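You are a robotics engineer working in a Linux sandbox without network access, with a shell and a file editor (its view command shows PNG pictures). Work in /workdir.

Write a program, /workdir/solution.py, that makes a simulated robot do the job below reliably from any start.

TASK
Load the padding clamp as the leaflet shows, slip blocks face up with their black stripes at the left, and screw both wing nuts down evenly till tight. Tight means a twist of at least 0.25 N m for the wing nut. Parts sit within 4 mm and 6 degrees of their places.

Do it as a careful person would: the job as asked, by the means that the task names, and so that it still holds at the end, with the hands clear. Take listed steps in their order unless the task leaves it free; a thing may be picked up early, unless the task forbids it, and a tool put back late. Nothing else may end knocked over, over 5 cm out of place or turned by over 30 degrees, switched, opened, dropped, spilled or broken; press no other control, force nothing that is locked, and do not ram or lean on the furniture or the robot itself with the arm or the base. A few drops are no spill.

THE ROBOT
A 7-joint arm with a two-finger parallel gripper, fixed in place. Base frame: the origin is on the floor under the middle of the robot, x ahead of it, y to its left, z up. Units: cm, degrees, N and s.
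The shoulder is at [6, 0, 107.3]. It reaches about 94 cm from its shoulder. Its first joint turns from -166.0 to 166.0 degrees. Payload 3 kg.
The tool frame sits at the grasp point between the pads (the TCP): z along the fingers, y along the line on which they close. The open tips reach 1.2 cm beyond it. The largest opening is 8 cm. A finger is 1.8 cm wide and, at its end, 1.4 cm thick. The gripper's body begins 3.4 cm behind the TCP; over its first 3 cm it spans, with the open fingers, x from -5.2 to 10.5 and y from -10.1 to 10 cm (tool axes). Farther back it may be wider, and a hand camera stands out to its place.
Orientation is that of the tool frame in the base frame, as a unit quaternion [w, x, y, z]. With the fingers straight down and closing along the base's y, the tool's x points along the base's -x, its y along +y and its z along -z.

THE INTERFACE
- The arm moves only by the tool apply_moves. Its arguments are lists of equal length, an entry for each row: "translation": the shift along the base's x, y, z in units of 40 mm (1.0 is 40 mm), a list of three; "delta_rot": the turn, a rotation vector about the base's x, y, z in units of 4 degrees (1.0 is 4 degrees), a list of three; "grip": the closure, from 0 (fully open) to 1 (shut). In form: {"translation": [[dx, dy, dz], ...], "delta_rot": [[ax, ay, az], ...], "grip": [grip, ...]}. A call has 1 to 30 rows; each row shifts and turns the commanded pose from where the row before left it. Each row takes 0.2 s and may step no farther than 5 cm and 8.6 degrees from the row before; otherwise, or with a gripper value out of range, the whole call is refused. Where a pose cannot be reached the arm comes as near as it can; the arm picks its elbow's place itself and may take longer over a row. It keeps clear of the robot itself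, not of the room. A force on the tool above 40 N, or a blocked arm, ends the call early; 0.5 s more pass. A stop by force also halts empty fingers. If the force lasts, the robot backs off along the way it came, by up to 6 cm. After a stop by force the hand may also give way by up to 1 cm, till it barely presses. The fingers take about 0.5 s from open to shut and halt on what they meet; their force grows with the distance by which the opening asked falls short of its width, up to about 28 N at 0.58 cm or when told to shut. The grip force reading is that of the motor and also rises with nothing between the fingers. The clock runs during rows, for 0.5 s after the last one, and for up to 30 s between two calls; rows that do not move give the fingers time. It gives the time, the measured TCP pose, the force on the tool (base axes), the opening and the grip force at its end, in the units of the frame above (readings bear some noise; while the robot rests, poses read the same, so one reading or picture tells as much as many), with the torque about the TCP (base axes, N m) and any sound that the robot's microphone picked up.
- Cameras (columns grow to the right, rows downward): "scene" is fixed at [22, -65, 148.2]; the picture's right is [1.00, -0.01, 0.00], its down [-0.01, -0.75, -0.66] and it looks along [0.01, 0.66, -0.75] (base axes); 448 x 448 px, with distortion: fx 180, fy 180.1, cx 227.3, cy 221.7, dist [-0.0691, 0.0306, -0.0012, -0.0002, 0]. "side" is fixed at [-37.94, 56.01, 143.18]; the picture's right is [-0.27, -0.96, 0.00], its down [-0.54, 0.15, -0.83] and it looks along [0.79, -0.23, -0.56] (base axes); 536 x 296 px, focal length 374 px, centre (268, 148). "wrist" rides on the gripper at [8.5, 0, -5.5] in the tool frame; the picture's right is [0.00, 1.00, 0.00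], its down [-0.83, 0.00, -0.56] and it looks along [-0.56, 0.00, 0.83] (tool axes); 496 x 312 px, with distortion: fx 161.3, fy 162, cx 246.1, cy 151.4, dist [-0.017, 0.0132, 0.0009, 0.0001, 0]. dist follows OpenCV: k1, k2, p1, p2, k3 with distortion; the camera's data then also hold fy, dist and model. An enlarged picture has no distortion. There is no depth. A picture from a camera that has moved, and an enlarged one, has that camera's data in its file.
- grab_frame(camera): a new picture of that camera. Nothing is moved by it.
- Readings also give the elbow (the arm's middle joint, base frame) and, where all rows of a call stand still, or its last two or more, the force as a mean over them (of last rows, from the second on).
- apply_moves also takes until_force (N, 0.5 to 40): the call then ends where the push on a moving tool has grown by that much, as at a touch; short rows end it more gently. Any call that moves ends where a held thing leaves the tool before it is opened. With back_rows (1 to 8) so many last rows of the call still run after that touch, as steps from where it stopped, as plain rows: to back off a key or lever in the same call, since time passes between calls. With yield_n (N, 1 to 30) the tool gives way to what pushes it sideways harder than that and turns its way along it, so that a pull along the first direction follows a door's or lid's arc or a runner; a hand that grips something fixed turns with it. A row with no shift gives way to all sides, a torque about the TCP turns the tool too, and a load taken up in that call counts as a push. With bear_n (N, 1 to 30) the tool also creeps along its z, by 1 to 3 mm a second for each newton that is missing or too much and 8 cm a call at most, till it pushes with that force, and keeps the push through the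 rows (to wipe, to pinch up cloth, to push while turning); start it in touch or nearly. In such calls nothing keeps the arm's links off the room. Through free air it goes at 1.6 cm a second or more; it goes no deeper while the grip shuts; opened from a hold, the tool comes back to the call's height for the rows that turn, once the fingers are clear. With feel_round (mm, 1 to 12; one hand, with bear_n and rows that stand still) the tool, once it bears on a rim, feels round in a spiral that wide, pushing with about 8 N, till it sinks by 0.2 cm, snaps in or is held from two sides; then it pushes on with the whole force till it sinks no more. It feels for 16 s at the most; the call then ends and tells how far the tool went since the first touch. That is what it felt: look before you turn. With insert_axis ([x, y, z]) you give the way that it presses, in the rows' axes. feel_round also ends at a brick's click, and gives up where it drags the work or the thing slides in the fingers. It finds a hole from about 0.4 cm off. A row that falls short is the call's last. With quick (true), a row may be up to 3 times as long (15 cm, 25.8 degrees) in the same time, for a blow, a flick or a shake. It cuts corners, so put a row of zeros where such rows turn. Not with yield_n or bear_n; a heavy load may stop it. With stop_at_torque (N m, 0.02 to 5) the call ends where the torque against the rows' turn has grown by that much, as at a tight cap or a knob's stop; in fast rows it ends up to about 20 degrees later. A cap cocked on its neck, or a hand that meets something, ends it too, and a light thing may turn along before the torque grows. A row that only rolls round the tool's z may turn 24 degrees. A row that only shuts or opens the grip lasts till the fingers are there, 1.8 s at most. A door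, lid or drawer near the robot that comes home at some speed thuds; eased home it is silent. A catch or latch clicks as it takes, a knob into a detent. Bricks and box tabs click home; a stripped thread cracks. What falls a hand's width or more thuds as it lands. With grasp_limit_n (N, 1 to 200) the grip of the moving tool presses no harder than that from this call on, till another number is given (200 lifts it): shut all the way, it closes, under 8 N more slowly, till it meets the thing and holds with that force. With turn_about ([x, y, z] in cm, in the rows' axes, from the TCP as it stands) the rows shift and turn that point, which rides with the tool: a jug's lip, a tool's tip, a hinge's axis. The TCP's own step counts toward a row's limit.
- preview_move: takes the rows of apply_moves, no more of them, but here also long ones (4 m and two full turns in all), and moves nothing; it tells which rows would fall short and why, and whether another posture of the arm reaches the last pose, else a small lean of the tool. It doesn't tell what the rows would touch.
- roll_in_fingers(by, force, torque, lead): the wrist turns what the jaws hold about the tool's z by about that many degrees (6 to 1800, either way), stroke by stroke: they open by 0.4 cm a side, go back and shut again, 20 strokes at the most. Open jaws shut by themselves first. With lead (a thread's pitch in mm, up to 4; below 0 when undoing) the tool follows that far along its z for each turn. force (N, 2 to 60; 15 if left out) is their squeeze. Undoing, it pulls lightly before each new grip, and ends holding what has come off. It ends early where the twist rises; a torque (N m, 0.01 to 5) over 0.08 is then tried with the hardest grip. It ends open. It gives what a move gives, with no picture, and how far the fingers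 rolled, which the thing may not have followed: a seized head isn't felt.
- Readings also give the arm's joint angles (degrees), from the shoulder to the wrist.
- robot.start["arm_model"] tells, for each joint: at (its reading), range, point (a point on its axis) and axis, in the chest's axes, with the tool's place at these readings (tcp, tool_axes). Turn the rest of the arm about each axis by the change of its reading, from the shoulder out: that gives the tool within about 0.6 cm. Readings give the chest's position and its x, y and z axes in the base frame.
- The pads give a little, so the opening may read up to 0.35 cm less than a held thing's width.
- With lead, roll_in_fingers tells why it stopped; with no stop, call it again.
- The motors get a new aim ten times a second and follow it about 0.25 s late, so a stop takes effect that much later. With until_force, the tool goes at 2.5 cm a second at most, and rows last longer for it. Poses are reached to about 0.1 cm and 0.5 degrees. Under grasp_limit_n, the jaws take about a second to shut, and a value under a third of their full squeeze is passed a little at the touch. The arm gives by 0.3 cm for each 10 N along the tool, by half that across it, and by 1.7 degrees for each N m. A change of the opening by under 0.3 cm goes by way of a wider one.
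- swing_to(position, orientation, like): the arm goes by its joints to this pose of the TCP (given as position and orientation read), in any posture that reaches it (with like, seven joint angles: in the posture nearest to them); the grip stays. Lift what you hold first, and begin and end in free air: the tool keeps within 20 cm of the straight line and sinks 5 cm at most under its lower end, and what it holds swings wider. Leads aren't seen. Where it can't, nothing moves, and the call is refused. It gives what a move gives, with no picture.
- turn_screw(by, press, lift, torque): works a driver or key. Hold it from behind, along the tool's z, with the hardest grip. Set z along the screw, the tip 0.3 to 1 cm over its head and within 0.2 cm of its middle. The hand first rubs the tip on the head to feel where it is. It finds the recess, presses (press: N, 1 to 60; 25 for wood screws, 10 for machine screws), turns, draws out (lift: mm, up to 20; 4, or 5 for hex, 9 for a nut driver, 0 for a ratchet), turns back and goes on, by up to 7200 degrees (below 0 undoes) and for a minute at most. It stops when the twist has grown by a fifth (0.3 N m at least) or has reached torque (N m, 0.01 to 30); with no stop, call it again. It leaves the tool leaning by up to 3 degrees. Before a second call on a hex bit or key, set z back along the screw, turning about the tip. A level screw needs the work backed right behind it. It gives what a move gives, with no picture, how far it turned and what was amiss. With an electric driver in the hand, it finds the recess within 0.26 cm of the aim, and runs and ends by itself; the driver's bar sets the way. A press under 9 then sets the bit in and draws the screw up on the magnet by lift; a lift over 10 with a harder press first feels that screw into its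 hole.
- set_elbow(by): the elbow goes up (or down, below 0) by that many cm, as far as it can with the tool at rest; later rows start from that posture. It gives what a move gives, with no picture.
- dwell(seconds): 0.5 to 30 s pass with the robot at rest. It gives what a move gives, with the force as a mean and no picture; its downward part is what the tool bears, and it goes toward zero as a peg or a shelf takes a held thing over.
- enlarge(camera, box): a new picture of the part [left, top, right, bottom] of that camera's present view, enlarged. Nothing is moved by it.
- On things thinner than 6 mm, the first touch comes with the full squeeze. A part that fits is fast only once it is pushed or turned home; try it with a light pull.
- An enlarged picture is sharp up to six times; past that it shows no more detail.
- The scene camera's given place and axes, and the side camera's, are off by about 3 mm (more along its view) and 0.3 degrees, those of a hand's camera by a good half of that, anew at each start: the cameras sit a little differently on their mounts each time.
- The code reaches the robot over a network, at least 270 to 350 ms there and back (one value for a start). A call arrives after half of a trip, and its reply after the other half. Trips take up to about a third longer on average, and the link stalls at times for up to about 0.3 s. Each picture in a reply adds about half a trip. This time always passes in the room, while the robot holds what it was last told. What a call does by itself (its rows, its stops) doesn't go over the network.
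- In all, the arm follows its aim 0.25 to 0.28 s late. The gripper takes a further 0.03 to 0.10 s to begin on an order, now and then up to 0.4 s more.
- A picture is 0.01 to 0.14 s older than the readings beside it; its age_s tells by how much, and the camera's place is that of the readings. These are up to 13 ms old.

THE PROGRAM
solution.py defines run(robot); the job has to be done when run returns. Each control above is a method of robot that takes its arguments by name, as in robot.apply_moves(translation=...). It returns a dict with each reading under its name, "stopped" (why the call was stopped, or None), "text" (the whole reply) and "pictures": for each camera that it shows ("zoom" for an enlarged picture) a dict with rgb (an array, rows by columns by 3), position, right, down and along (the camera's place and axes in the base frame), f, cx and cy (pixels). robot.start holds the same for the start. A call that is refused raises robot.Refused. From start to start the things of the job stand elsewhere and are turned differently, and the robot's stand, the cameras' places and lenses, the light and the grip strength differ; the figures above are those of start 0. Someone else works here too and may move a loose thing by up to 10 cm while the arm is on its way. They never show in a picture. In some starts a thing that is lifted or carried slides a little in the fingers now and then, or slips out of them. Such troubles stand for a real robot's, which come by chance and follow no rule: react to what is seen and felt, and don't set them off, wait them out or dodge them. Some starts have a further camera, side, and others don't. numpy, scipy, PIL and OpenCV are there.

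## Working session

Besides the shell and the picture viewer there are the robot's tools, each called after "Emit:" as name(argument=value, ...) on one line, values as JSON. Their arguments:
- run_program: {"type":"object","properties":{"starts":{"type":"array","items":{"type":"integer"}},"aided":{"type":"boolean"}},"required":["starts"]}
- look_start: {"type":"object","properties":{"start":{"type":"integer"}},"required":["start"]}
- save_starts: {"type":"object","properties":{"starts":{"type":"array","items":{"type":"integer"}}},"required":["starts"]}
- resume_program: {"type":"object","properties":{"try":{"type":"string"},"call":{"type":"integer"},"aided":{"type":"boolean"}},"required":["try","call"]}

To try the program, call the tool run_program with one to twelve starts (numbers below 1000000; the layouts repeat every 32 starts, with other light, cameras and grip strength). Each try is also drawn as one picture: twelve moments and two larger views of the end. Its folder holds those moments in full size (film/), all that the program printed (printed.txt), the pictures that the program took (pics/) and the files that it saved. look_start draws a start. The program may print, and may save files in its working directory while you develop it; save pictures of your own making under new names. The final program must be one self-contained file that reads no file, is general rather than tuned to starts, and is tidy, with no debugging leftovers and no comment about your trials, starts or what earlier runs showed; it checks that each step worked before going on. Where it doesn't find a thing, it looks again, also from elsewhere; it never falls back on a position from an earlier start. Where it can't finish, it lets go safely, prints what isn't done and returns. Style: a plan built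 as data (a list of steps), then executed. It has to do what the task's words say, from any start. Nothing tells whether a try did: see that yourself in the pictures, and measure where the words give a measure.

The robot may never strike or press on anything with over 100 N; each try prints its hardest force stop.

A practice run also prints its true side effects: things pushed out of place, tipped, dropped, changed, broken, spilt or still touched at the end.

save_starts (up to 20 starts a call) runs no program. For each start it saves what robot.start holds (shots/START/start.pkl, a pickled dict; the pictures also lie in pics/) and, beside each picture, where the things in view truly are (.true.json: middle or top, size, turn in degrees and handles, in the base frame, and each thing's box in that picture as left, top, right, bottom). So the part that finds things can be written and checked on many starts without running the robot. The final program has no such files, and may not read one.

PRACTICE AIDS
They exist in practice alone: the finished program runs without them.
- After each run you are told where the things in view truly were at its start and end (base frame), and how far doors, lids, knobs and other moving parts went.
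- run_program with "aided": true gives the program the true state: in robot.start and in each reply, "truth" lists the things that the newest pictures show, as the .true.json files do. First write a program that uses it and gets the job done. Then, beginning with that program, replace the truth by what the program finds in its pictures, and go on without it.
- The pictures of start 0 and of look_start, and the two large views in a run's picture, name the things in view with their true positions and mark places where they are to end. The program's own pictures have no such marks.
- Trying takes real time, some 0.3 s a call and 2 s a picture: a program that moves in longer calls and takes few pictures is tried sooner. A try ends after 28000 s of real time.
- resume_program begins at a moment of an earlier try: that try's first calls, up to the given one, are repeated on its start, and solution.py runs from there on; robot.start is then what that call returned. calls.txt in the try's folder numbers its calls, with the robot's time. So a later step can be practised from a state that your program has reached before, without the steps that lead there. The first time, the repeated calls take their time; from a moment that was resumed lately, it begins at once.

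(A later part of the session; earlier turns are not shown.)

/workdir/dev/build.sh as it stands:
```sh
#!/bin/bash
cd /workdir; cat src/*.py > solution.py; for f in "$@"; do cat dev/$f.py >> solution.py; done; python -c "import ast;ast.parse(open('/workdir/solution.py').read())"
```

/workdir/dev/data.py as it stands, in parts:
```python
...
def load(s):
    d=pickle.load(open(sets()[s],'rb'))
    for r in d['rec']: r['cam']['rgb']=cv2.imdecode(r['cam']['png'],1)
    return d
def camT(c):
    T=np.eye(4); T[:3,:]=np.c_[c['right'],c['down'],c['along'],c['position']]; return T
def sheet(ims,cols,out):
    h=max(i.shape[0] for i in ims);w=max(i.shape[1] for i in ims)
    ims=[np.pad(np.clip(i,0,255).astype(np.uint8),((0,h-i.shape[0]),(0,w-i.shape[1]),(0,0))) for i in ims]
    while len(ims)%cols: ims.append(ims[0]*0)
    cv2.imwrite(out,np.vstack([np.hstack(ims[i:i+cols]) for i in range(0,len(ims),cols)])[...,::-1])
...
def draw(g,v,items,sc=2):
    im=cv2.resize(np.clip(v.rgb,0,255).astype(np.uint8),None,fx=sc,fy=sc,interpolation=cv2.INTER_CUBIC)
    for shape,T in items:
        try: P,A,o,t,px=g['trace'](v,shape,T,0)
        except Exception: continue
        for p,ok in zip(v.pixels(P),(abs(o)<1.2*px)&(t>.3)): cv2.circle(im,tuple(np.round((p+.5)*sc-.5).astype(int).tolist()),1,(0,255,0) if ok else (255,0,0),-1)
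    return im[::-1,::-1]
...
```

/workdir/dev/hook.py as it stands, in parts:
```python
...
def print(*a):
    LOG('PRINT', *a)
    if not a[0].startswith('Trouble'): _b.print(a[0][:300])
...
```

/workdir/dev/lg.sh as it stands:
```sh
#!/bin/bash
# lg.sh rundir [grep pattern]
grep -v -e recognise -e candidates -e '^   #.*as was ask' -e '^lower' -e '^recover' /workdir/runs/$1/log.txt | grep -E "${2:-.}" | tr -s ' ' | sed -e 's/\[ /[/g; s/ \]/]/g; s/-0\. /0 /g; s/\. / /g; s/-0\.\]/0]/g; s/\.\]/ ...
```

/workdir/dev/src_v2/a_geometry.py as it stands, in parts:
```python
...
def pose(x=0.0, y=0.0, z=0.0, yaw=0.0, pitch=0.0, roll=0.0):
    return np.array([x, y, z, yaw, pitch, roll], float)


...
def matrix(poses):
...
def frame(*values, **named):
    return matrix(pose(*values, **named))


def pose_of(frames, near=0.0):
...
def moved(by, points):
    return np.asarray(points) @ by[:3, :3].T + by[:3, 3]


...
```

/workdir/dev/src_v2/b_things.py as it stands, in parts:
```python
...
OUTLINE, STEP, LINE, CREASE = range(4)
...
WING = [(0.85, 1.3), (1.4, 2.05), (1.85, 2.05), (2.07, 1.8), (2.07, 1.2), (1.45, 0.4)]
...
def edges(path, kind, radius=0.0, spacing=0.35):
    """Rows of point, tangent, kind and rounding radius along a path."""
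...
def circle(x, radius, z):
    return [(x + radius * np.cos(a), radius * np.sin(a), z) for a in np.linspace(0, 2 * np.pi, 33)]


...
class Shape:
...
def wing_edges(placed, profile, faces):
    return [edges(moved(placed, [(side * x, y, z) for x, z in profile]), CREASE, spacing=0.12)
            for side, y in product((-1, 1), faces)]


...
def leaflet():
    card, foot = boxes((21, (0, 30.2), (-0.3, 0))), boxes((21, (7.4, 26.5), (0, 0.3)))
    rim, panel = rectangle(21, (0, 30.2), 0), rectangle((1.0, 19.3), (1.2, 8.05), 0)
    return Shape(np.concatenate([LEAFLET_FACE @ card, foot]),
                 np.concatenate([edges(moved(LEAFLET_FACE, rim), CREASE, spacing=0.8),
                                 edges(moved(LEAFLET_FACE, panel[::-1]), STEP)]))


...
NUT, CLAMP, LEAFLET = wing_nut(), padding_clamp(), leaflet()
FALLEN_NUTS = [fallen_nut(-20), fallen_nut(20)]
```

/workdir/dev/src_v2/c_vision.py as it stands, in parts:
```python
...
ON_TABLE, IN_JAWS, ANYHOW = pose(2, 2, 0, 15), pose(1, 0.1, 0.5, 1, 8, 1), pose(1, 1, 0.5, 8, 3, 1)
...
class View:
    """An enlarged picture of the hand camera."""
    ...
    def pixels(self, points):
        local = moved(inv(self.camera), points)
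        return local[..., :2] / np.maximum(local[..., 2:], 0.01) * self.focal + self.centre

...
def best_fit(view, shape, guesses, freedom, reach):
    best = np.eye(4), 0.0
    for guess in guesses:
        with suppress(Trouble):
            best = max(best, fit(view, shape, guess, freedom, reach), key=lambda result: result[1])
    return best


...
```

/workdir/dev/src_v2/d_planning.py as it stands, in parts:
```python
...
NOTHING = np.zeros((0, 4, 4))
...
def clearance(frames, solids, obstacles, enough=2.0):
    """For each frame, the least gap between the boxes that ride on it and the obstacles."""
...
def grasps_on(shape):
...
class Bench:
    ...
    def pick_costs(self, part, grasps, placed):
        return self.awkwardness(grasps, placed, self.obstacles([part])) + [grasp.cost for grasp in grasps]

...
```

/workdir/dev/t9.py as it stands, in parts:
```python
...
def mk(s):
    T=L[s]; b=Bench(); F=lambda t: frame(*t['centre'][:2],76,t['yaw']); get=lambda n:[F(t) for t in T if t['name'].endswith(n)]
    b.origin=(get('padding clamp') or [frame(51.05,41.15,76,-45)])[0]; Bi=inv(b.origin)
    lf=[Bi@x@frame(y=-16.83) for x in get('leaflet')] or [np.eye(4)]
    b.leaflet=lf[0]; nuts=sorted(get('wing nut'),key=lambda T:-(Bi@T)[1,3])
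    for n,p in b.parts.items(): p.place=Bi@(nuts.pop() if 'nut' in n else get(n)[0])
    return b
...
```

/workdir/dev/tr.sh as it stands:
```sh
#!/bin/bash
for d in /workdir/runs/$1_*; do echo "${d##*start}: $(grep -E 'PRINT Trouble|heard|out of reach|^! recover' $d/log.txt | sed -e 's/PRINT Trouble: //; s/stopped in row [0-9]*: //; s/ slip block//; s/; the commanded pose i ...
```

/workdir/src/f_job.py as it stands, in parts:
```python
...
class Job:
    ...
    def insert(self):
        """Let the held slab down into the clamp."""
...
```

```bash
cd /workdir && ls runs/048_start19474 runs/048_start19474/film | head -50; cat runs/048_start19474/printed.txt | cut -c1-300; cat dev/data.py | head -30; cat dev/vw.py | head -30; nproc
```

```text
runs/048_start19474:
calls.txt
film
film.png
pics
printed.txt
solution.py

runs/048_start19474/film:
00_0s.png
01_39s.png
02_90s.png
03_119s.png
04_176s.png
05_223s.png
06_318s.png
07_400s.png
08_552s.png
09_681s.png
10_887s.png
11_963s.png
Trouble: stopped in row 20: the held thing left the tool; the commanded pose is now the measured one
Trouble: the hand cannot get at the left wing nut
Trouble: the hand cannot get at the left wing nut
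Trouble: the hand cannot get at the left wing nut
Trouble: the hand cannot get at the left wing nut
Trouble: the hand cannot get at the left wing nut
Trouble: the left wing nut is not in sight
Trouble: the hand cannot get at the left wing nut
Not done: start the left wing nut; screw both wing nuts down evenly till tight; try both wing nuts once more; take the hand away
import pickle,glob,re,cv2,numpy as np
def load_src(*names):
    g={}
    for f in sorted(glob.glob('/workdir/src/*.py')):
        if not names or any(f.split('/')[-1].startswith(n) for n in names): exec(compile(open(f).read(),f,'exec'),g)
    return g
def sets():
    out={}
    for f in sorted(glob.glob('/workdir/runs/0[12][0189]_*/rec.pkl')): out[int(re.search(r'start(\d+)',f)[1])]=f
    return dict(sorted(out.items()))
def load(s):
    d=pickle.load(open(sets()[s],'rb'))
    for r in d['rec']: r['cam']['rgb']=cv2.imdecode(r['cam']['png'],1)
    return d
def camT(c):
    T=np.eye(4); T[:3,:]=np.c_[c['right'],c['down'],c['along'],c['position']]; return T
def sheet(ims,cols,out):
    h=max(i.shape[0] for i in ims);w=max(i.shape[1] for i in ims)
    ims=[np.pad(np.clip(i,0,255).astype(np.uint8),((0,h-i.shape[0]),(0,w-i.shape[1]),(0,0))) for i in ims]
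    while len(ims)%cols: ims.append(ims[0]*0)
    cv2.imwrite(out,np.vstack([np.hstack(ims[i:i+cols]) for i in range(0,len(ims),cols)])[...,::-1])
NOM=np.array([[0,.8267,.5626,-8.5],[1,0,0,0],[0,.5626,-.8267,5.5],[0,0,0,1]])
def mkview(g,r,B,mount=np.eye(4),extra=None):
    c=r['cam']; w=r['width']/2; Bi=np.linalg.inv(B)
    bl=Bi@r['hand']@g['boxes']((2.3,10.3,(3.2,11)),*[b for s in(-1,1) for b in((1.05,(s*(w-.15),s*(w+1.55)),1.35),(1.2,(s*(w+.2),s*(w+2.7)),(1,3.4)))])
    if extra is not None: bl=np.concatenate([bl,extra])
    return g['View'](c['rgb'].astype(np.float32),c['f'],np.array([c['cx'],c['cy']])-.5,Bi@r['hand']@NOM@mount,bl)
def draw(g,v,items,sc=2):
    im=cv2.resize(np.clip(v.rgb,0,255).astype(np.uint8),None,fx=sc,fy=sc,interpolation=cv2.INTER_CUBIC)
    for shape,T in items:
from data import *
import sys
g=load_src('a','b','c','d','e'); globals().update({k:v for k,v in g.items() if k[0]!='_'}); np.set_printoptions(precision=2,suppress=True,linewidth=200)
SH={k+' slip block':v for k,v in BLOCKS.items()}; SH.update({'pressing board':BOARD,'clamp bar':BAR,'wing nut':NUT,'padding clamp':CLAMP,'leaflet':LEAFLET})
def recs(run): return pickle.load(open(glob.glob('/workdir/runs/%s/views.pkl'%run)[0],'rb'))
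def vw(r): return View(cv2.imdecode(r['png'],1).astype(np.float32),r['focal'],r['centre'],r['camera'],r['blinds'])
def pic(r,w=420,fits=True):
    v=vw(r); return draw(g,v,[(SH[f[1]],f[3]) for f in r.get('fits',[]) if f[1] in SH] if fits else [],w/max(v.rgb.shape[:2]))
if __name__=='__main__':
    ims=[]
    for a in sys.argv[3:]:
        run,ns=a.split(':'); R=recs(run)
        ims+=[pic(R[abs(int(n))],int(sys.argv[1]),n[0]!='-') for n in ns.split(',')]
    sheet(ims,int(sys.argv[2]),'/workdir/pics/v.png')
2
```

View /workdir/runs/048_start19474/film.png

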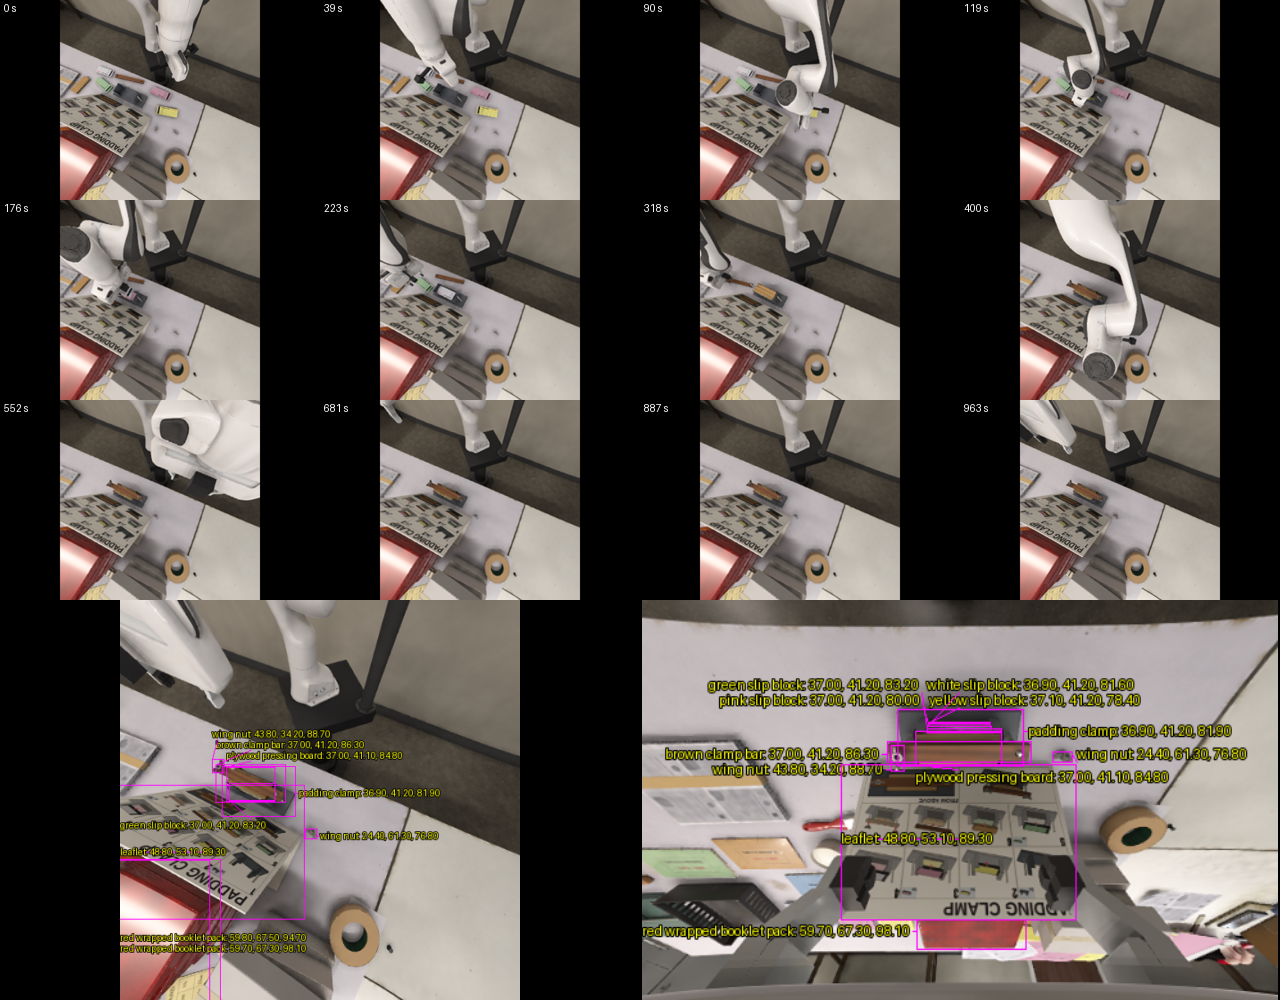

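```bash
cd /workdir/dev && cat > t24.py <<'EOF'
from t9 import *
def bench(s):
    b=mk(s)
    for n,p in b.parts.items():
        p.place=p.seat; p.seated=True
    p=b.parts['left wing nut']; p.seated=False
    return b,p
def cover(b,p,shape,xs,ys,yaws):
    p.fallen=shape if shape in FALLEN_NUTS else None
    G=grasps_on(shape)
    print('    '+' '.join('%3d'%x for x in xs))
    for y in ys:
        row=[]
        for x in xs:
            ok=n=0
            for yaw in yaws:
                T=frame(x,y,0,yaw)
                if clearance(T[None],shape.solids,np.concatenate([CLAMP.solids,b.leaflet@LEAFLET.solids]))[0]<0: continue
                n+=1; ok+=np.isfinite(b.pick_costs(p,G,T).min())
            row.append('  #' if not n else '  .' if ok==n else '%3d'%(100*ok/n))
        print('%3d '%y+' '.join(row))
if __name__=='__main__':
    b,p=bench(int(sys.argv[1])); print(pose_of(b.leaflet),pose_of(b.origin))
    cover(b,p,FALLEN_NUTS[0],range(-30,31,3),[18,15,12,9,7,6,5,4,3,2,0,-3,-6,-7,-9,-12],range(0,360,45))
EOF
time python t24.py 18
```

```text
[-0. -0.  0.  0. -0.  0.] [ 36.9  41.2  76.  -45.    0.    0. ]
    -30 -27 -24 -21 -18 -15 -12  -9  -6  -3   0   3   6   9  12  15  18  21  24  27  30
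 18  87  62  50   #   #   #   #   #   #   #   #   #   #   #   #   #   #   #   .   .   .
 15   .   .  62   #   #   #   #   #   #   #   #   #   #   #   #   #   #   #   .   .   .
 12   .   .   .   #   #   #   #   #   #   #   #   #   #   #   #   #   #   #   .   .   .
  9   .   .   .   #   #   #   #   #   #   #   #   #   #   #   #   #   #   #   .   .   .
  7   .   .   .   #   #   #   #   #   #   #   #   #   #   #   #   #   #   #   .   .   .
  6   .   .   .   .   0   0   0   0   0   0   0   0   0   0   0   0  50   .   .   .   .
  5   .   .   .   .   .   .   #   #   #   #   #   #   #   #   #  87   .   .   .   .   .
  4   .   .   .   .   .  75   #   #   #   #   #   #   #   #   #  62   .   .   .   .   .
  3   .   .   .   .   .  87   #   #   #   #   #   #   #   #   #  75   .   .   .   .   .
  2   .   .   .   .   .  87   #   #   #   #   #   #   #   #   #  75   .   .   .   .   .
  0   .   .   .   .   .   .   #   #   #   #   #   #   #   #   #   .   .   .   .   .   .
 -3   .   .   .   .   .   .   #   #   #   #   #   #   #   #   #   .   .   .   .   .   .
 -6   .   .   .   .   .   .   .  50   0   0   0   0   0   0   .   .   .   .   .   .   .
 -7   .   .   .   .   .   .   .   .  87  87  75  87  87  87   .   .   .   .   .   .   .
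 -9   .   .   .   .   .   .   .   .   .   .   .   .   .   .   .   .   .   .   .   .   .
-12   .   .   .   .   .   .   .   .   .   .   .   .   .   .   .   .   .   .   .   .   .
real	1m2.294s
user	0m53.474s
sys	0m4.347s
```

```bash
cd /workdir/runs/048_start19474 && wc -l calls.txt && grep -n -i "left the tool" calls.txt | cut -c1-200; ls pics | wc -l; ls pics | tail -30; sed -n 175,260p calls.txt | cut -c1-150
```

```text
547 calls.txt
602
574_zoom.json
574_zoom.png
575_zoom.json
575_zoom.png
577_zoom.json
577_zoom.png
578_zoom.json
578_zoom.png
579_zoom.json
579_zoom.png
581_zoom.json
581_zoom.png
582_zoom.json
582_zoom.png
583_zoom.json
583_zoom.png
586_zoom.json
586_zoom.png
587_zoom.json
587_zoom.png
588_zoom.json
588_zoom.png
590_zoom.json
590_zoom.png
591_zoom.json
591_zoom.png
592_zoom.json
592_zoom.png
597_zoom.json
597_zoom.png
175 363.0 s apply_moves
176 364.2 s apply_moves
177 366.6 s apply_moves
178 368.2 s apply_moves
179 369.6 s apply_moves
180 374.1 s apply_moves
181 378.5 s apply_moves
182 378.8 s enlarge
183 380.2 s apply_moves
184 381.4 s apply_moves
185 382.6 s apply_moves
186 384.4 s apply_moves
187 391.0 s apply_moves
188 392.9 s apply_moves
189 394.1 s apply_moves
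190 400.4 s apply_moves
191 400.7 s enlarge
192 402.4 s apply_moves
193 403.6 s apply_moves
194 406.2 s apply_moves
195 407.7 s apply_moves
196 409.6 s apply_moves
197 412.7 s apply_moves
198 414.1 s apply_moves
199 415.5 s apply_moves
200 416.9 s apply_moves
201 418.3 s apply_moves
202 421.5 s apply_moves
203 421.8 s enlarge
204 423.6 s apply_moves
205 424.8 s apply_moves
206 427.2 s apply_moves
207 428.9 s apply_moves
208 430.3 s apply_moves
209 434.9 s apply_moves
210 436.1 s apply_moves
211 437.7 s apply_moves
212 439.1 s apply_moves
213 440.6 s apply_moves
214 444.4 s apply_moves
215 444.7 s enlarge
216 448.5 s apply_moves
217 450.9 s swing_to
218 451.2 s enlarge
219 451.8 s enlarge
220 453.2 s enlarge
221 454.5 s enlarge
222 456.0 s enlarge
223 457.3 s enlarge
224 458.6 s enlarge
225 459.9 s enlarge
226 461.2 s enlarge
227 467.7 s apply_moves
228 469.8 s swing_to
229 470.1 s enlarge
230 470.7 s enlarge
231 472.0 s enlarge
232 473.4 s enlarge
233 474.6 s enlarge
234 475.9 s enlarge
235 477.2 s enlarge
236 478.6 s enlarge
237 479.9 s enlarge
238 484.2 s apply_moves
239 485.8 s swing_to
240 486.1 s enlarge
241 486.6 s enlarge
242 487.8 s enlarge
243 489.3 s enlarge
244 491.4 s apply_moves
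245 492.6 s apply_moves
246 493.9 s apply_moves
247 495.7 s apply_moves
248 495.9 s enlarge
249 499.7 s apply_moves
250 501.2 s swing_to
251 501.5 s enlarge
252 502.1 s enlarge
253 503.5 s enlarge
254 505.0 s enlarge
255 506.4 s enlarge
256 507.7 s enlarge
257 509.1 s enlarge
258 510.3 s enlarge
259 511.7 s enlarge
260 517.5 s apply_moves
```

```bash
cd /workdir && cp solution.py dev/solution_v2_clean.py && dev/build.sh spy hook && wc -l solution.py
```

```text
1390 solution.py
```

Emit:
run_program(starts=[19474], aided=true)

```text
start 19474: the program ran to its end; ended at 1021 s after 434 calls; force stops 0; side effects: none; picture: runs/049_start19474/film.png
truly, at the start (base frame, cm): yellow slip block middle [16.1, 61.0, 76.8], turned 149.0 degrees; pink slip block middle [15.6, 47.2, 76.8], turned -46.0 degrees; white slip block middle [51.1, 14.5, 76.8], turned -42.0 degrees; green slip block middle [53.8, 25.6, 76.8], turned -58.0 degrees; plywood pressing board middle [70.8, 19.4, 76.8], turned -141.0 degrees; brown clamp bar middle [34.1, 27.8, 76.7], turned -35.0 degrees; wing nut middle [26.9, 69.2, 77.0], turned 45.0 degrees; wing nut middle [15.7, 75.5, 77.0], turned 122.0 degrees; padding clamp middle [36.9, 41.2, 81.9], turned -45.0 degrees; leaflet middle [48.8, 53.1, 89.3], turned -45.0 degrees
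truly, at the end (base frame, cm): yellow slip block middle [36.9, 41.3, 78.3], turned -45.0 degrees; pink slip block middle [36.9, 41.2, 79.9], turned -45.0 degrees; white slip block middle [36.9, 41.3, 81.5], turned -45.0 degrees; green slip block middle [36.9, 41.2, 83.1], turned -45.0 degrees; plywood pressing board middle [37.0, 41.1, 84.7], turned 135.0 degrees; brown clamp bar middle [37.0, 41.3, 86.2], turned -45.0 degrees; wing nut middle [30.0, 48.1, 88.0], turned -154.0 degrees; wing nut middle [43.8, 34.2, 88.0], turned 152.0 degrees; padding clamp middle [36.9, 41.1, 81.9], turned -45.0 degrees; leaflet middle [48.8, 53.1, 89.3], turned -45.0 degrees; red wrapped booklet pack middle [59.7, 67.3, 98.1], turned 135.0 degrees; red wrapped booklet pack middle [59.8, 67.5, 94.7], turned 135.0 degrees
The clamp is loaded and both wing nuts are tight.
```

```bash
cd /workdir && dev/tr.sh 049; dev/lg.sh 049_start19474 | grep -n -E "nut|PRINT|pick|put_down" | grep -v -E "stroke|pull_up" | head -40
cd runs/048_start19474; python - <<'EOF'
import glob,cv2,numpy as np,json
fs=sorted(glob.glob('pics/*_zoom.png'))
calls=[l.split()[0] for l in open('calls.txt') if 'enlarge' in l]
print(len(fs),len(calls))
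m=dict(zip(calls,fs))
sel=[m[c] for c in ['191','203','215','218','219','240','241','242','243','248'] if c in m]
ims=[cv2.resize(cv2.imread(f),(320,260)) for f in sel]
while len(ims)%4: ims.append(ims[0]*0)
cv2.imwrite('/workdir/pics/fail_a.png',np.vstack([np.hstack(ims[i:i+4]) for i in range(0,len(ims),4)]))
print(sel)
EOF
```

```text
19474: 
11:pick #40 t100 [-29.82 -0.91 1.69 13.71 20.02 -0.22] w 5.38 j3 14.3 ([0.8, 0.1, -0.1], 21.1)
18:pick #59 t139 [-18.65 -10.81 1.7 179.34 16.12 0.08] w 5.38 j3 17.5 ([-0.1, -0.3, 0.4], 20.6)
25:pick #77 t172 [28.12 -8.89 1.6 183.34 5.96 0.19] w 5.39 j3 -5.4 ([-0.5, -0.4, -0.7], 21.1)
32:pick #96 t211 [22.93 0.88 1.61 -12.9 12.04 0.17] w 5.37 j3 -0.6 ([0.3, -0.2, -0.1], 21.1)
39:pick #116 t254 [39.34 8.5 1.7 84.06 12.02 -0.24] w 5.36 j3 -4.2 ([-0.5, -0.7, 0.1], 21.1)
46:pick #135 t290 [15.4 -10.03 1.45 190.4 0.14 0.08] w 2.75 j3 3.8 ([-0.5, 0.3, 0.0], 21.2)
47:put_down #140 t301 [35.85 2.39 7.5 190.26 -0.03 -0.11] w 7.98 j3 4.8 ([-0.5, -0.5, 0.1], 0.0)
50:pick #147 t313 [30.76 1.7 1.73 190.69 11.84 -0.17] w 2.73 j3 -5.1 ([-0.2, 0.7, -0.8], 21.4)
55:G right wing nut [0 0 1.4 90] w4.1 c0.4 True
56:hover v45 wing nut q 0.81 [-39.25 9.35 0 -13.11] d [0.08 0.04 0 0.19] err [0.03 0.05 0.03] -0.1 tilt 0
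57:pick #165 t349 [-39.23 9.32 1.37 76.89] w 4.15 j3 5.1 ([-0.5, 0.0, 0.0], 20.6)
58:start_nut/check_clamp v46 padding clamp q 0.70 [-0.01 -0.02 0 -0.45] d [-0.01 -0.02 0 -0.45] err [0.04 -0.02 0] -0.4 tilt 0
59:G left wing nut [-0.11 -0.01 1.99 97 0 -9] w4.1 c1.9 False
60:hover v47 wing nut q 0.74 [-26.95 12.73 0 -90.22] d [0.02 0.07 0 -0.24] err [-0.04 -0.01 0.03] -0.2 tilt 0
61:pick #182 t388 [-26.95 12.86 1.98 6.76 0.19 -8.93] w 4.13 j3 7.7 ([-0.9, -0.2, 0.1], 21.3)
62:put_down #187 t397 [-28.11 7.09 8.03 36.56 -0.1 -9.2] w 7.99 j3 11.9 ([-0.3, 0.6, 0.9], 0.0)
63:G left wing nut [0 0 1.4 90] w4.1 c0.4 True
64:hover v48 wing nut q 0.76 [-28.05 7.1 0 -60.72] d [-0.11 0.01 0 -0.52] err [-0.01 0.01 0.03] 0.3 tilt 0
65:pick #194 t410 [-28.07 7.05 1.41 29.08 0.02 0.11] w 4.14 j3 9.5 ([-0.4, 0.1, -1.0], 21.1)
66:start_nut/check_clamp v49 padding clamp q 0.88 [0.01 -0.02 0 0.02] d [0.01 -0.02 0 0.02] err [0.06 -0.02 1.03] 0.1 tilt 0
110:PRINT The clamp is loaded and both wing nuts are tight.
298 298
['pics/225_zoom.png', 'pics/238_zoom.png', 'pics/251_zoom.png', 'pics/254_zoom.png', 'pics/255_zoom.png', 'pics/277_zoom.png', 'pics/278_zoom.png', 'pics/279_zoom.png', 'pics/280_zoom.png', 'pics/286_zoom.png']
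```

View /workdir/pics/fail_a.png

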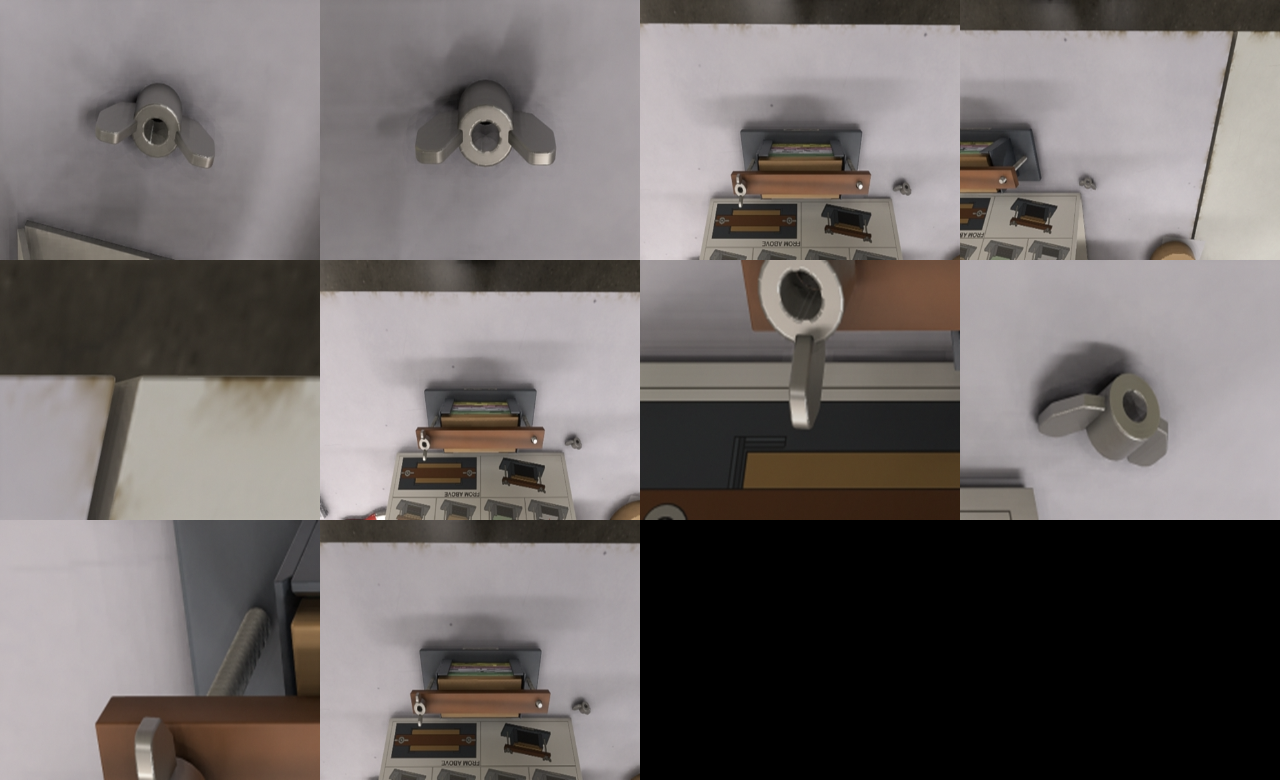

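```bash
cd /workdir/dev && cat ../runs/048_start19474/pics/279_zoom.json; cat > t25.py <<'EOF'
from vw import *
import json
def run_views(run,origin):
    d='/workdir/runs/%s/'%run
    fs=sorted(glob.glob(d+'pics/*_zoom.png')); calls=[int(l.split()[0]) for l in open(d+'calls.txt') if 'enlarge' in l]
    out={}
    for c,f in zip(calls,fs):
        j=json.load(open(f[:-3]+'json')); T=camT(j)
        out[c]=View(cv2.imread(f)[...,::-1].astype(np.float32).copy(),j['f'],np.array([j['cx'],j['cy']])-.5,inv(origin)@T,NOTHING)
    return out
if __name__=='__main__':
    O=frame(36.93,41.17,76,-45); V=run_views('048_start19474',O); c=moved(inv(O),[24.4,61.3,76.8]); print(c)
    ims=[]
    for n,v in V.items():
        if n<216: continue
        p=v.pixels(c[None])[0]/v.rgb.shape[1::-1]; size=v.rgb.shape[1]/v.focal*norm(c-v.eye)
        if size<15 and np.all(abs(p-.5)<.3):
            G=frame(*c[:2]); r=[best_fit(v,s,G@matrix(s.twins),ON_TABLE,.9) for s in [NUT,*FALLEN_NUTS]]
            print(n,v.eye,[ (round(q,2),pose_of(T)[[0,1,3]]) for T,q in r])
            k=int(np.argmax([q for _,q in r])); 
            if len(ims)<8: ims.append(draw(g,v,[([NUT,*FALLEN_NUTS][k],r[k][0])],400/max(v.rgb.shape[:2])))
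    sheet(ims,4,'/workdir/pics/fail_b.png')
EOF
python t25.py | cut -c1-220
```

```text
{"position": [27.25, 31.37, 119.21], "right": [-0.7098, 0.7044, 0.0036], "down": [0.5841, 0.5858, 0.562], "along": [0.3937, 0.401, -0.8271], "f": 2172.5, "cx": -851.8, "cy": 577.7, "age_s": 0.045}[-23.09   5.37   0.8 ]
222 [-30.82 -13.63  43.1 ] [(np.float64(0.49), array([-23.01,   4.7 , 144.67])), (np.float64(0.31), array([-22.97,   4.96, -23.75])), (np.float64(0.26), array([-23.04,   5.03,  -6.92]))]
225 [-30.82 -13.63  43.1 ] [(np.float64(0.48), array([-23.  ,   4.71, 144.44])), (np.float64(0.31), array([-22.97,   4.97, -23.7 ])), (np.float64(0.3), array([-23.07,   5.08,  -8.2 ]))]
242 [  0.08 -13.77  43.21] [(np.float64(0.24), array([-22.61,   4.91, 144.33])), (np.float64(0.32), array([-23.29,   5.71,   7.56])), (np.float64(0.35), array([-22.99,   4.51, -27.84]))]
256 [-30.83 -13.69  43.15] [(np.float64(0.47), array([-23.  ,   4.72, 159.99])), (np.float64(0.33), array([-22.98,   4.95, -24.52])), (np.float64(0.33), array([-23.01,   5.11,  -9.98]))]
258 [-30.83 -13.69  43.15] [(np.float64(0.49), array([-23.  ,   4.71, 144.68])), (np.float64(0.31), array([-22.96,   4.97, -23.92])), (np.float64(0.29), array([-23.  ,   5.1 ,  -9.56]))]
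274 [  0.12 -13.81  43.24] [(np.float64(0.26), array([-22.58,   5.21, -15.71])), (np.float64(0.32), array([-22.3 ,   5.28,  20.61])), (np.float64(0.38), array([-22.93,   5.86, -37.86]))]
289 [-30.81 -13.7   43.35] [(np.float64(0.48), array([-22.99,   4.7 , 144.63])), (np.float64(0.3), array([-22.95,   4.95, -23.71])), (np.float64(0.3), array([-22.99,   5.1 ,  -9.96]))]
292 [-30.81 -13.7   43.35] [(np.float64(0.48), array([-22.99,   4.7 , 144.5 ])), (np.float64(0.36), array([-22.85,   5.05, -19.66])), (np.float64(0.31), array([-23.01,   5.09,  -9.37]))]
309 [  0.13 -13.75  43.26] [(np.float64(0.26), array([-22.57,   5.15, 146.63])), (np.float64(0.31), array([-23.27,   5.68,   7.12])), (np.float64(0.33), array([-22.6 ,   5.1 ,   8.36]))]
324 [-30.83 -13.68  43.24] [(np.float64(0.51), array([-23.02,   4.72, 144.67])), (np.float64(0.32), array([-22.99,   4.97, -25.04])), (np.float64(0.28), array([-23.06,   5.05,  -6.62]))]
326 [-30.83 -13.68  43.24] [(np.float64(0.48), array([-23.01,   4.73, 173.56])), (np.float64(0.33), array([-22.87,   5.06, -19.26])), (np.float64(0.29), array([-23.  ,   5.08,  -8.26]))]
342 [  0.14 -13.76  43.19] [(np.float64(0.26), array([-22.6 ,   5.26, -14.42])), (np.float64(0.32), array([-23.25,   5.69,   7.85])), (np.float64(0.34), array([-22.93,   5.91, -37.95]))]
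345 [  0.13 -13.75  43.19] [(np.float64(0.24), array([-22.62,   5.23, 147.73])), (np.float64(0.32), array([-23.27,   5.71,   7.29])), (np.float64(0.38), array([-23.33,   4.42,  83.76]))]
354 [-37.9   -1.71  43.1 ] [(np.float64(0.24), array([-23.51,   5.54, 142.54])), (np.float64(0.36), array([-23.03,   5.05, -20.35])), (np.float64(0.33), array([-23.54,   5.4 , -47.9 ]))]
357 [-37.9   -1.71  43.1 ] [(np.float64(0.24), array([-23.51,   5.55, 142.13])), (np.float64(0.35), array([-23.01,   5.07, -20.04])), (np.float64(0.38), array([-23.9 ,   4.56,  86.26]))]
361 [-15.94 -19.67  43.13] [(np.float64(0.36), array([-23.23,   4.77, 155.13])), (np.float64(0.34), array([-22.14,   5.03,  13.92])), (np.float64(0.34), array([-23.49,   5.34, 133.64]))]
363 [-15.94 -19.67  43.13] [(np.float64(0.37), array([-23.24,   4.75, 168.19])), (np.float64(0.34), array([-22.15,   5.05,  15.28])), (np.float64(0.36), array([-23.33,   5.33, 123.6 ]))]
385 [-30.89 -13.74  43.16] [(np.float64(0.49), array([-23.01,   4.69, 144.86])), (np.float64(0.33), array([-22.97,   4.94, -24.16])), (np.float64(0.33), array([-23.02,   5.08,  -9.7 ]))]
388 [-30.89 -13.74  43.17] [(np.float64(0.48), array([-23.01,   4.7 , 144.71])), (np.float64(0.29), array([-22.97,   4.95, -23.78])), (np.float64(0.29), array([-23.01,   5.07,  -8.63]))]
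405 [  0.08 -13.81  43.16] [(np.float64(0.26), array([-22.55,   5.2 , -15.14])), (np.float64(0.34), array([-22.34,   5.72,  37.2 ])), (np.float64(0.35), array([-22.93,   4.47, -26.82]))]
419 [-30.84 -13.75  43.2 ] [(np.float64(0.48), array([-23.  ,   4.76, 144.29])), (np.float64(0.31), array([-22.96,   5.01, -24.07])), (np.float64(0.27), array([-22.95,   4.98,  -3.85]))]
422 [-30.84 -13.75  43.2 ] [(np.float64(0.5), array([-23.  ,   4.76, 159.82])), (np.float64(0.31), array([-22.95,   4.98, -24.81])), (np.float64(0.3), array([-23.01,   5.13,  -8.59]))]
438 [  0.1  -13.69  43.2 ] [(np.float64(0.25), array([-22.58,   5.25, -14.99])), (np.float64(0.34), array([-22.31,   5.32,  20.15])), (np.float64(0.36), array([-22.92,   5.87, -37.91]))]
443 [  0.1  -13.69  43.2 ] [(np.float64(0.24), array([-22.54,   5.14, -27.89])), (np.float64(0.29), array([-23.27,   5.7 ,   7.4 ])), (np.float64(0.32), array([-22.93,   4.5 , -26.72]))]
444 [  0.1  -13.69  43.2 ] [(np.float64(0.25), array([-22.52,   5.17,  -7.71])), (np.float64(0.31), array([-23.27,   5.7 ,   7.63])), (np.float64(0.34), array([-23.19,   5.94, 158.58]))]
452 [-37.91  -1.72  43.2 ] [(np.float64(0.32), array([-23.87,   5.26, 161.87])), (np.float64(0.39), array([-23.02,   5.06, -20.14])), (np.float64(0.36), array([-23.8 ,   5.91, -59.59]))]
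459 [-15.71 -19.6   43.13] [(np.float64(0.36), array([-23.22,   4.75, 154.62])), (np.float64(0.34), array([-22.14,   5.05,  15.73])), (np.float64(0.37), array([-23.33,   5.32, 123.97]))]
461 [-15.71 -19.6   43.13] [(np.float64(0.33), array([-23.2 ,   4.75, 155.02])), (np.float64(0.34), array([-22.15,   5.04,  15.32])), (np.float64(0.35), array([-23.33,   5.33, 124.42]))]
491 [-30.89 -13.62  43.2 ] [(np.float64(0.48), array([-23.  ,   4.72, 144.59])), (np.float64(0.31), array([-22.97,   4.97, -24.46])), (np.float64(0.3), array([-22.99,   5.12,  -9.47]))]
494 [-30.89 -13.62  43.2 ] [(np.float64(0.49), array([-23.  ,   4.72, 144.79])), (np.float64(0.33), array([-22.98,   4.96, -24.63])), (np.float64(0.31), array([-23.03,   5.15, -10.82]))]
510 [  0.09 -13.75  43.28] [(np.float64(0.24), array([-22.53,   5.16, -13.15])), (np.float64(0.31), array([-23.25,   5.68,   7.39])), (np.float64(0.36), array([-22.92,   5.88, -37.94]))]
514 [  0.09 -13.75  43.28] [(np.float64(0.24), array([-22.51,   5.2 , -14.54])), (np.float64(0.32), array([-23.24,   5.68,   7.54])), (np.float64(0.34), array([-22.95,   4.49, -27.67]))]
523 [-37.83  -1.71  43.19] [(np.float64(0.23), array([-23.51,   5.55, 142.56])), (np.float64(0.37), array([-23.05,   5.06, -20.31])), (np.float64(0.34), array([-23.95,   5.78, -52.8 ]))]
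530 [-15.89 -19.78  43.17] [(np.float64(0.35), array([-23.23,   4.79, 154.5 ])), (np.float64(0.34), array([-22.14,   5.09,  15.17])), (np.float64(0.35), array([-23.34,   5.38, 124.72]))]
532 [-15.89 -19.78  43.17] [(np.float64(0.36), array([-23.23,   4.78, 154.87])), (np.float64(0.32), array([-22.9 ,   5.97, 179.78])), (np.float64(0.36), array([-23.33,   5.36, 124.43]))]
```

View /workdir/pics/fail_b.png

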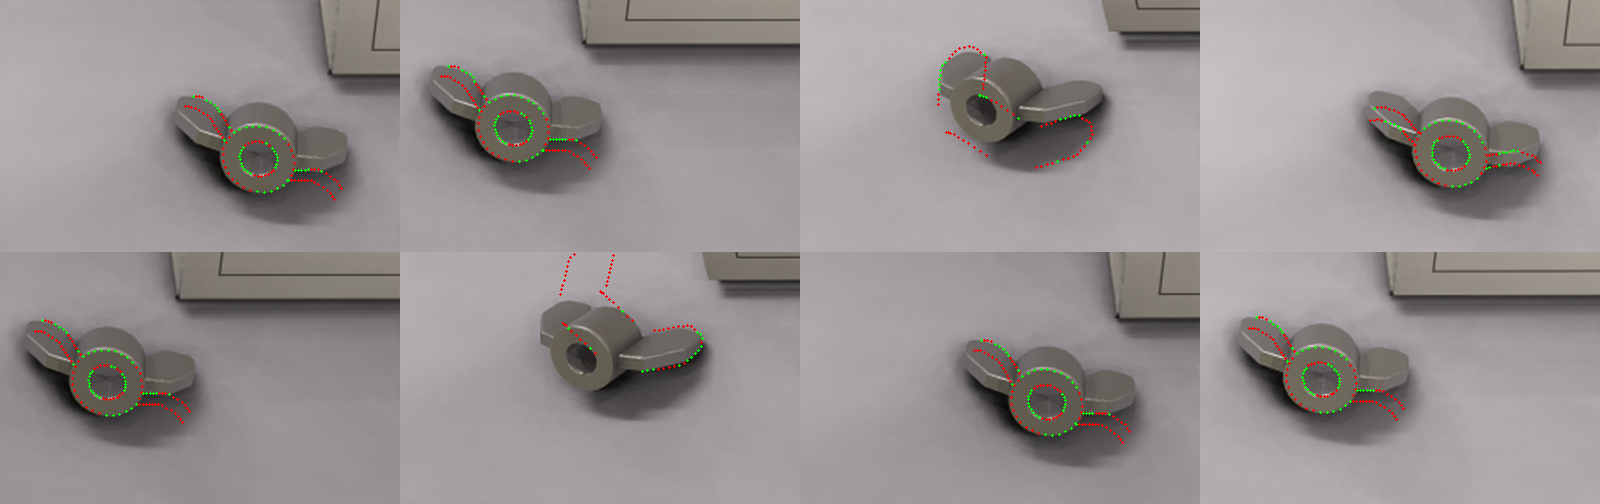

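```bash
cd /workdir/dev && cat res.py; echo -----; cat slip.py; echo -----; cat > t26.py <<'EOF'
from t25 import *
O=frame(36.93,41.17,76,-45); V=run_views('048_start19474',O); c=moved(inv(O),[24.4,61.3,76.8])
def toppled(tilt):
    turn=frame(roll=-tilt)
    pts=np.array([*circle(0,0.88,0),*circle(0,0.88,1.15)])
    low=moved(turn,pts)[:,2].min(); mid=moved(turn,[0,0,1.03])
    axle=frame(0,-mid[1],-low)@turn
    tipz=moved(axle,[(x,.17,z) for x,z in WING])[:,2].min()
    rims=[edges(moved(axle,circle(0,0.86,0)),CREASE),edges(moved(axle,circle(0,0.45,0)),CREASE),edges(moved(axle,circle(0,0.88,1.15)[19:30]),CREASE)]
    return Shape(axle@NUT.solids,np.concatenate(rims+wing_edges(axle,WING,[-.2])),period=360.,twins=[pose(yaw=y) for y in range(0,360,15)]),tipz
if __name__=='__main__':
  for tilt in (116,120,124,128,132,136):
    S,tz=toppled(tilt); G=frame(*c[:2]); r=[best_fit(V[n],S,G@matrix(S.twins),ON_TABLE,.9) for n in (222,242,354,361)]
    print(tilt,round(tz,2),[(float(round(q,2)),pose_of(T)[[0,1,3]]) for T,q in r])
    if tilt==128: sheet([draw(g,V[n],[(S,T)],400/max(V[n].rgb.shape[:2])) for n,(T,q) in zip((222,242,354,361),r)],4,'/workdir/pics/fail_c.png')
EOF
python t26.py | sed 's/array//g'
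```

```text
import sys,pickle,glob
S=pickle.load(open(glob.glob('/workdir/runs/%s/snap.pkl'%sys.argv[1])[0],'rb')); n=max(k for k in S if k<=int(sys.argv[2]))
open('/workdir/dev/state.py','w').write('_STATE = %r\n'%S[n]); print(sorted(S),n)
-----
import re,glob,sys
for f in sorted(glob.glob('/workdir/runs/%s_*/log.txt'%sys.argv[1])):
    L=open(f).read().split('\n')
    H=[(i,re.search(r'hover/confirm v\d+ (\w+).* q (\S+) \[(.*?)\]',l) or re.search(r'pick/confirm v\d+ (\w+).* q (\S+) \[(.*?)\]',l)) for i,l in enumerate(L)]; H=[(i,m) for i,m in H if m]
    s=lambda m: m[1]+' '+','.join('%.0f'%float(m[3].split()[k]) for k in (0,1,3))
    for i,l in enumerate(L):
        if l.startswith('! ') and 'left the tool' in l:
            a=[m for j,m in H if j<i]; b=[m for j,m in H if j>i]
            if a: print(f.split('/')[3],l.split()[1],re.search(r'row \d+',l)[0],s(a[-1]),'->',s(b[0]) if b else None)
-----
116 0.24 [(0.33, ([-22.86,   5.48,  -7.94])), (0.41, ([-22.92,   5.41, -29.93])), (0.33, ([-22.76,   5.44,  -8.66])), (0.34, ([-23.  ,   5.42, -12.92]))]
120 0.16 [(0.42, ([-22.86,   5.38, -12.33])), (0.45, ([-23.13,   5.41, -19.21])), (0.42, ([-22.76,   5.39, -10.14])), (0.43, ([-23.03,   5.42, -16.27]))]
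124 0.09 [(0.53, ([-22.86,   5.37, -14.71])), (0.54, ([-23.14,   5.38, -17.8 ])), (0.46, ([-22.76,   5.35, -11.11])), (0.51, ([-23.03,   5.39, -14.67]))]
128 0.01 [(0.57, ([-22.87,   5.41, -14.05])), (0.66, ([-23.22,   5.32, -13.63])), (0.51, ([-22.73,   5.28, -14.08])), (0.57, ([-23.04,   5.45, -14.34]))]
132 -0.07 [(0.46, ([-22.81,   5.29, -19.71])), (0.53, ([-23.22,   5.25, -13.35])), (0.47, ([-22.71,   5.21, -19.22])), (0.39, ([-22.97,   5.33, -20.64]))]
136 -0.15 [(0.4, ([-23.03,   5.28,  -3.19])), (0.4, ([-23.26,   5.28,  -6.46])), (0.42, ([-22.75,   5.18, -17.38])), (0.39, ([-22.91,   5.24, -26.04]))]
```

View /workdir/pics/fail_c.png

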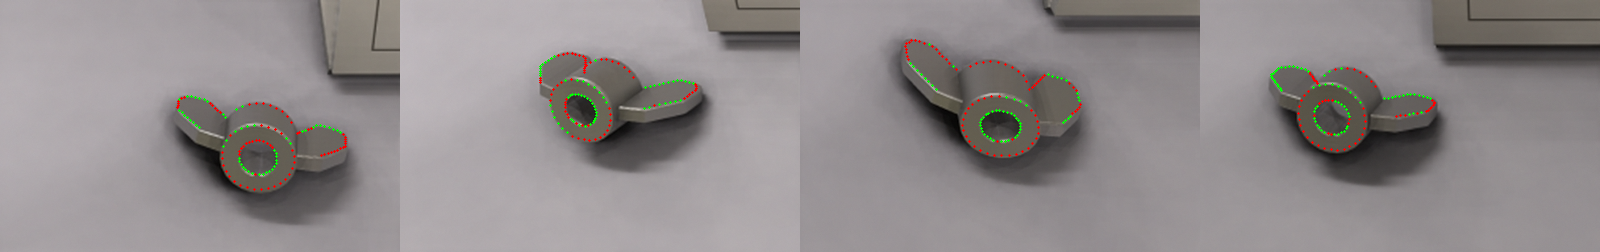

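```bash
cd /workdir/dev && cat > t27.py <<'EOF'
from t25 import *
out=[]; neg=[]
for f in sorted(glob.glob('/workdir/runs/0[34]*/views.pkl')):
    run=f.split('/')[3]
    for i,r in enumerate(pickle.load(open(f,'rb'))):
        F=[x for x in r.get('fits',[]) if 'nut' in x[1]]
        if not F: continue
        b=max(F,key=lambda x:x[4]); out.append((run,i,b[1],b[4],F[0][2][0],b[3],{k:r[k] for k in('png','focal','centre','camera','blinds')},F[0][0]))
pickle.dump(out,open('nuts.pkl','wb'))
import collections
print(collections.Counter((o[2],o[3]>.6) for o in out))
for o in out:
    if o[2]=='nut' and o[3]>.5: print(o[0],o[1],'%.2f'%o[3],pose_of(o[5])[[0,1,3]],o[6]['camera'][:3,3],o[7])
EOF
python t27.py | head -50
python - <<'EOF'
import sys; sys.path.insert(0,'/workdir/dev')
import cv2,numpy as np
d='/workdir/runs/048_start19474/pics/'
import glob
fs=sorted(glob.glob(d+'*_zoom.png')); calls=[int(l.split()[0]) for l in open(d+'../calls.txt') if 'enlarge' in l]; m=dict(zip(calls,fs))
print([cv2.imread(m[c]).shape for c in (222,242,354)])
EOF
```

```text
Counter({('wing nut', np.True_): 344, ('wing nut', np.False_): 198, ('nut', np.False_): 124, ('nut', np.True_): 6})
035_start17 3 0.82 [ -35.04   16.3  -130.52] [-30.98 -13.83  43.26] ['recognise', 'confirm']
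035_start17 10 0.56 [  8.09  22.15 118.66] [ 30.88 -19.45  40.84] ['recognise', 'confirm']
036_start17 3 0.78 [ -34.97   16.27 -130.75] [-31.03 -13.85  43.3 ] ['recognise', 'confirm']
036_start17 4 0.84 [ -35.     16.36 -128.57] [-33.75  20.36  17.97] ['hover', 'confirm']
036_start17 8 0.88 [-33.69   6.93 -82.04] [-25.71   0.66  10.69] ['hover', 'confirm']
036_start17 9 0.83 [-33.73   6.9  -81.21] [-32.65  -1.62  13.81] ['hover', 'confirm']
036_start17 13 0.79 [-33.84   3.94 -80.16] [-37.04   3.58  17.96] ['hover', 'confirm']
039_start76 66 0.52 [   8.89    6.48 -115.31] [ -0.   -13.56  43.05] ['recognise', 'confirm']
039_start76 73 0.51 [  8.2    5.47 -87.63] [ -0.   -13.56  43.05] ['recognise', 'confirm']
[(312, 496, 3), (312, 496, 3), (312, 496, 3)]
```

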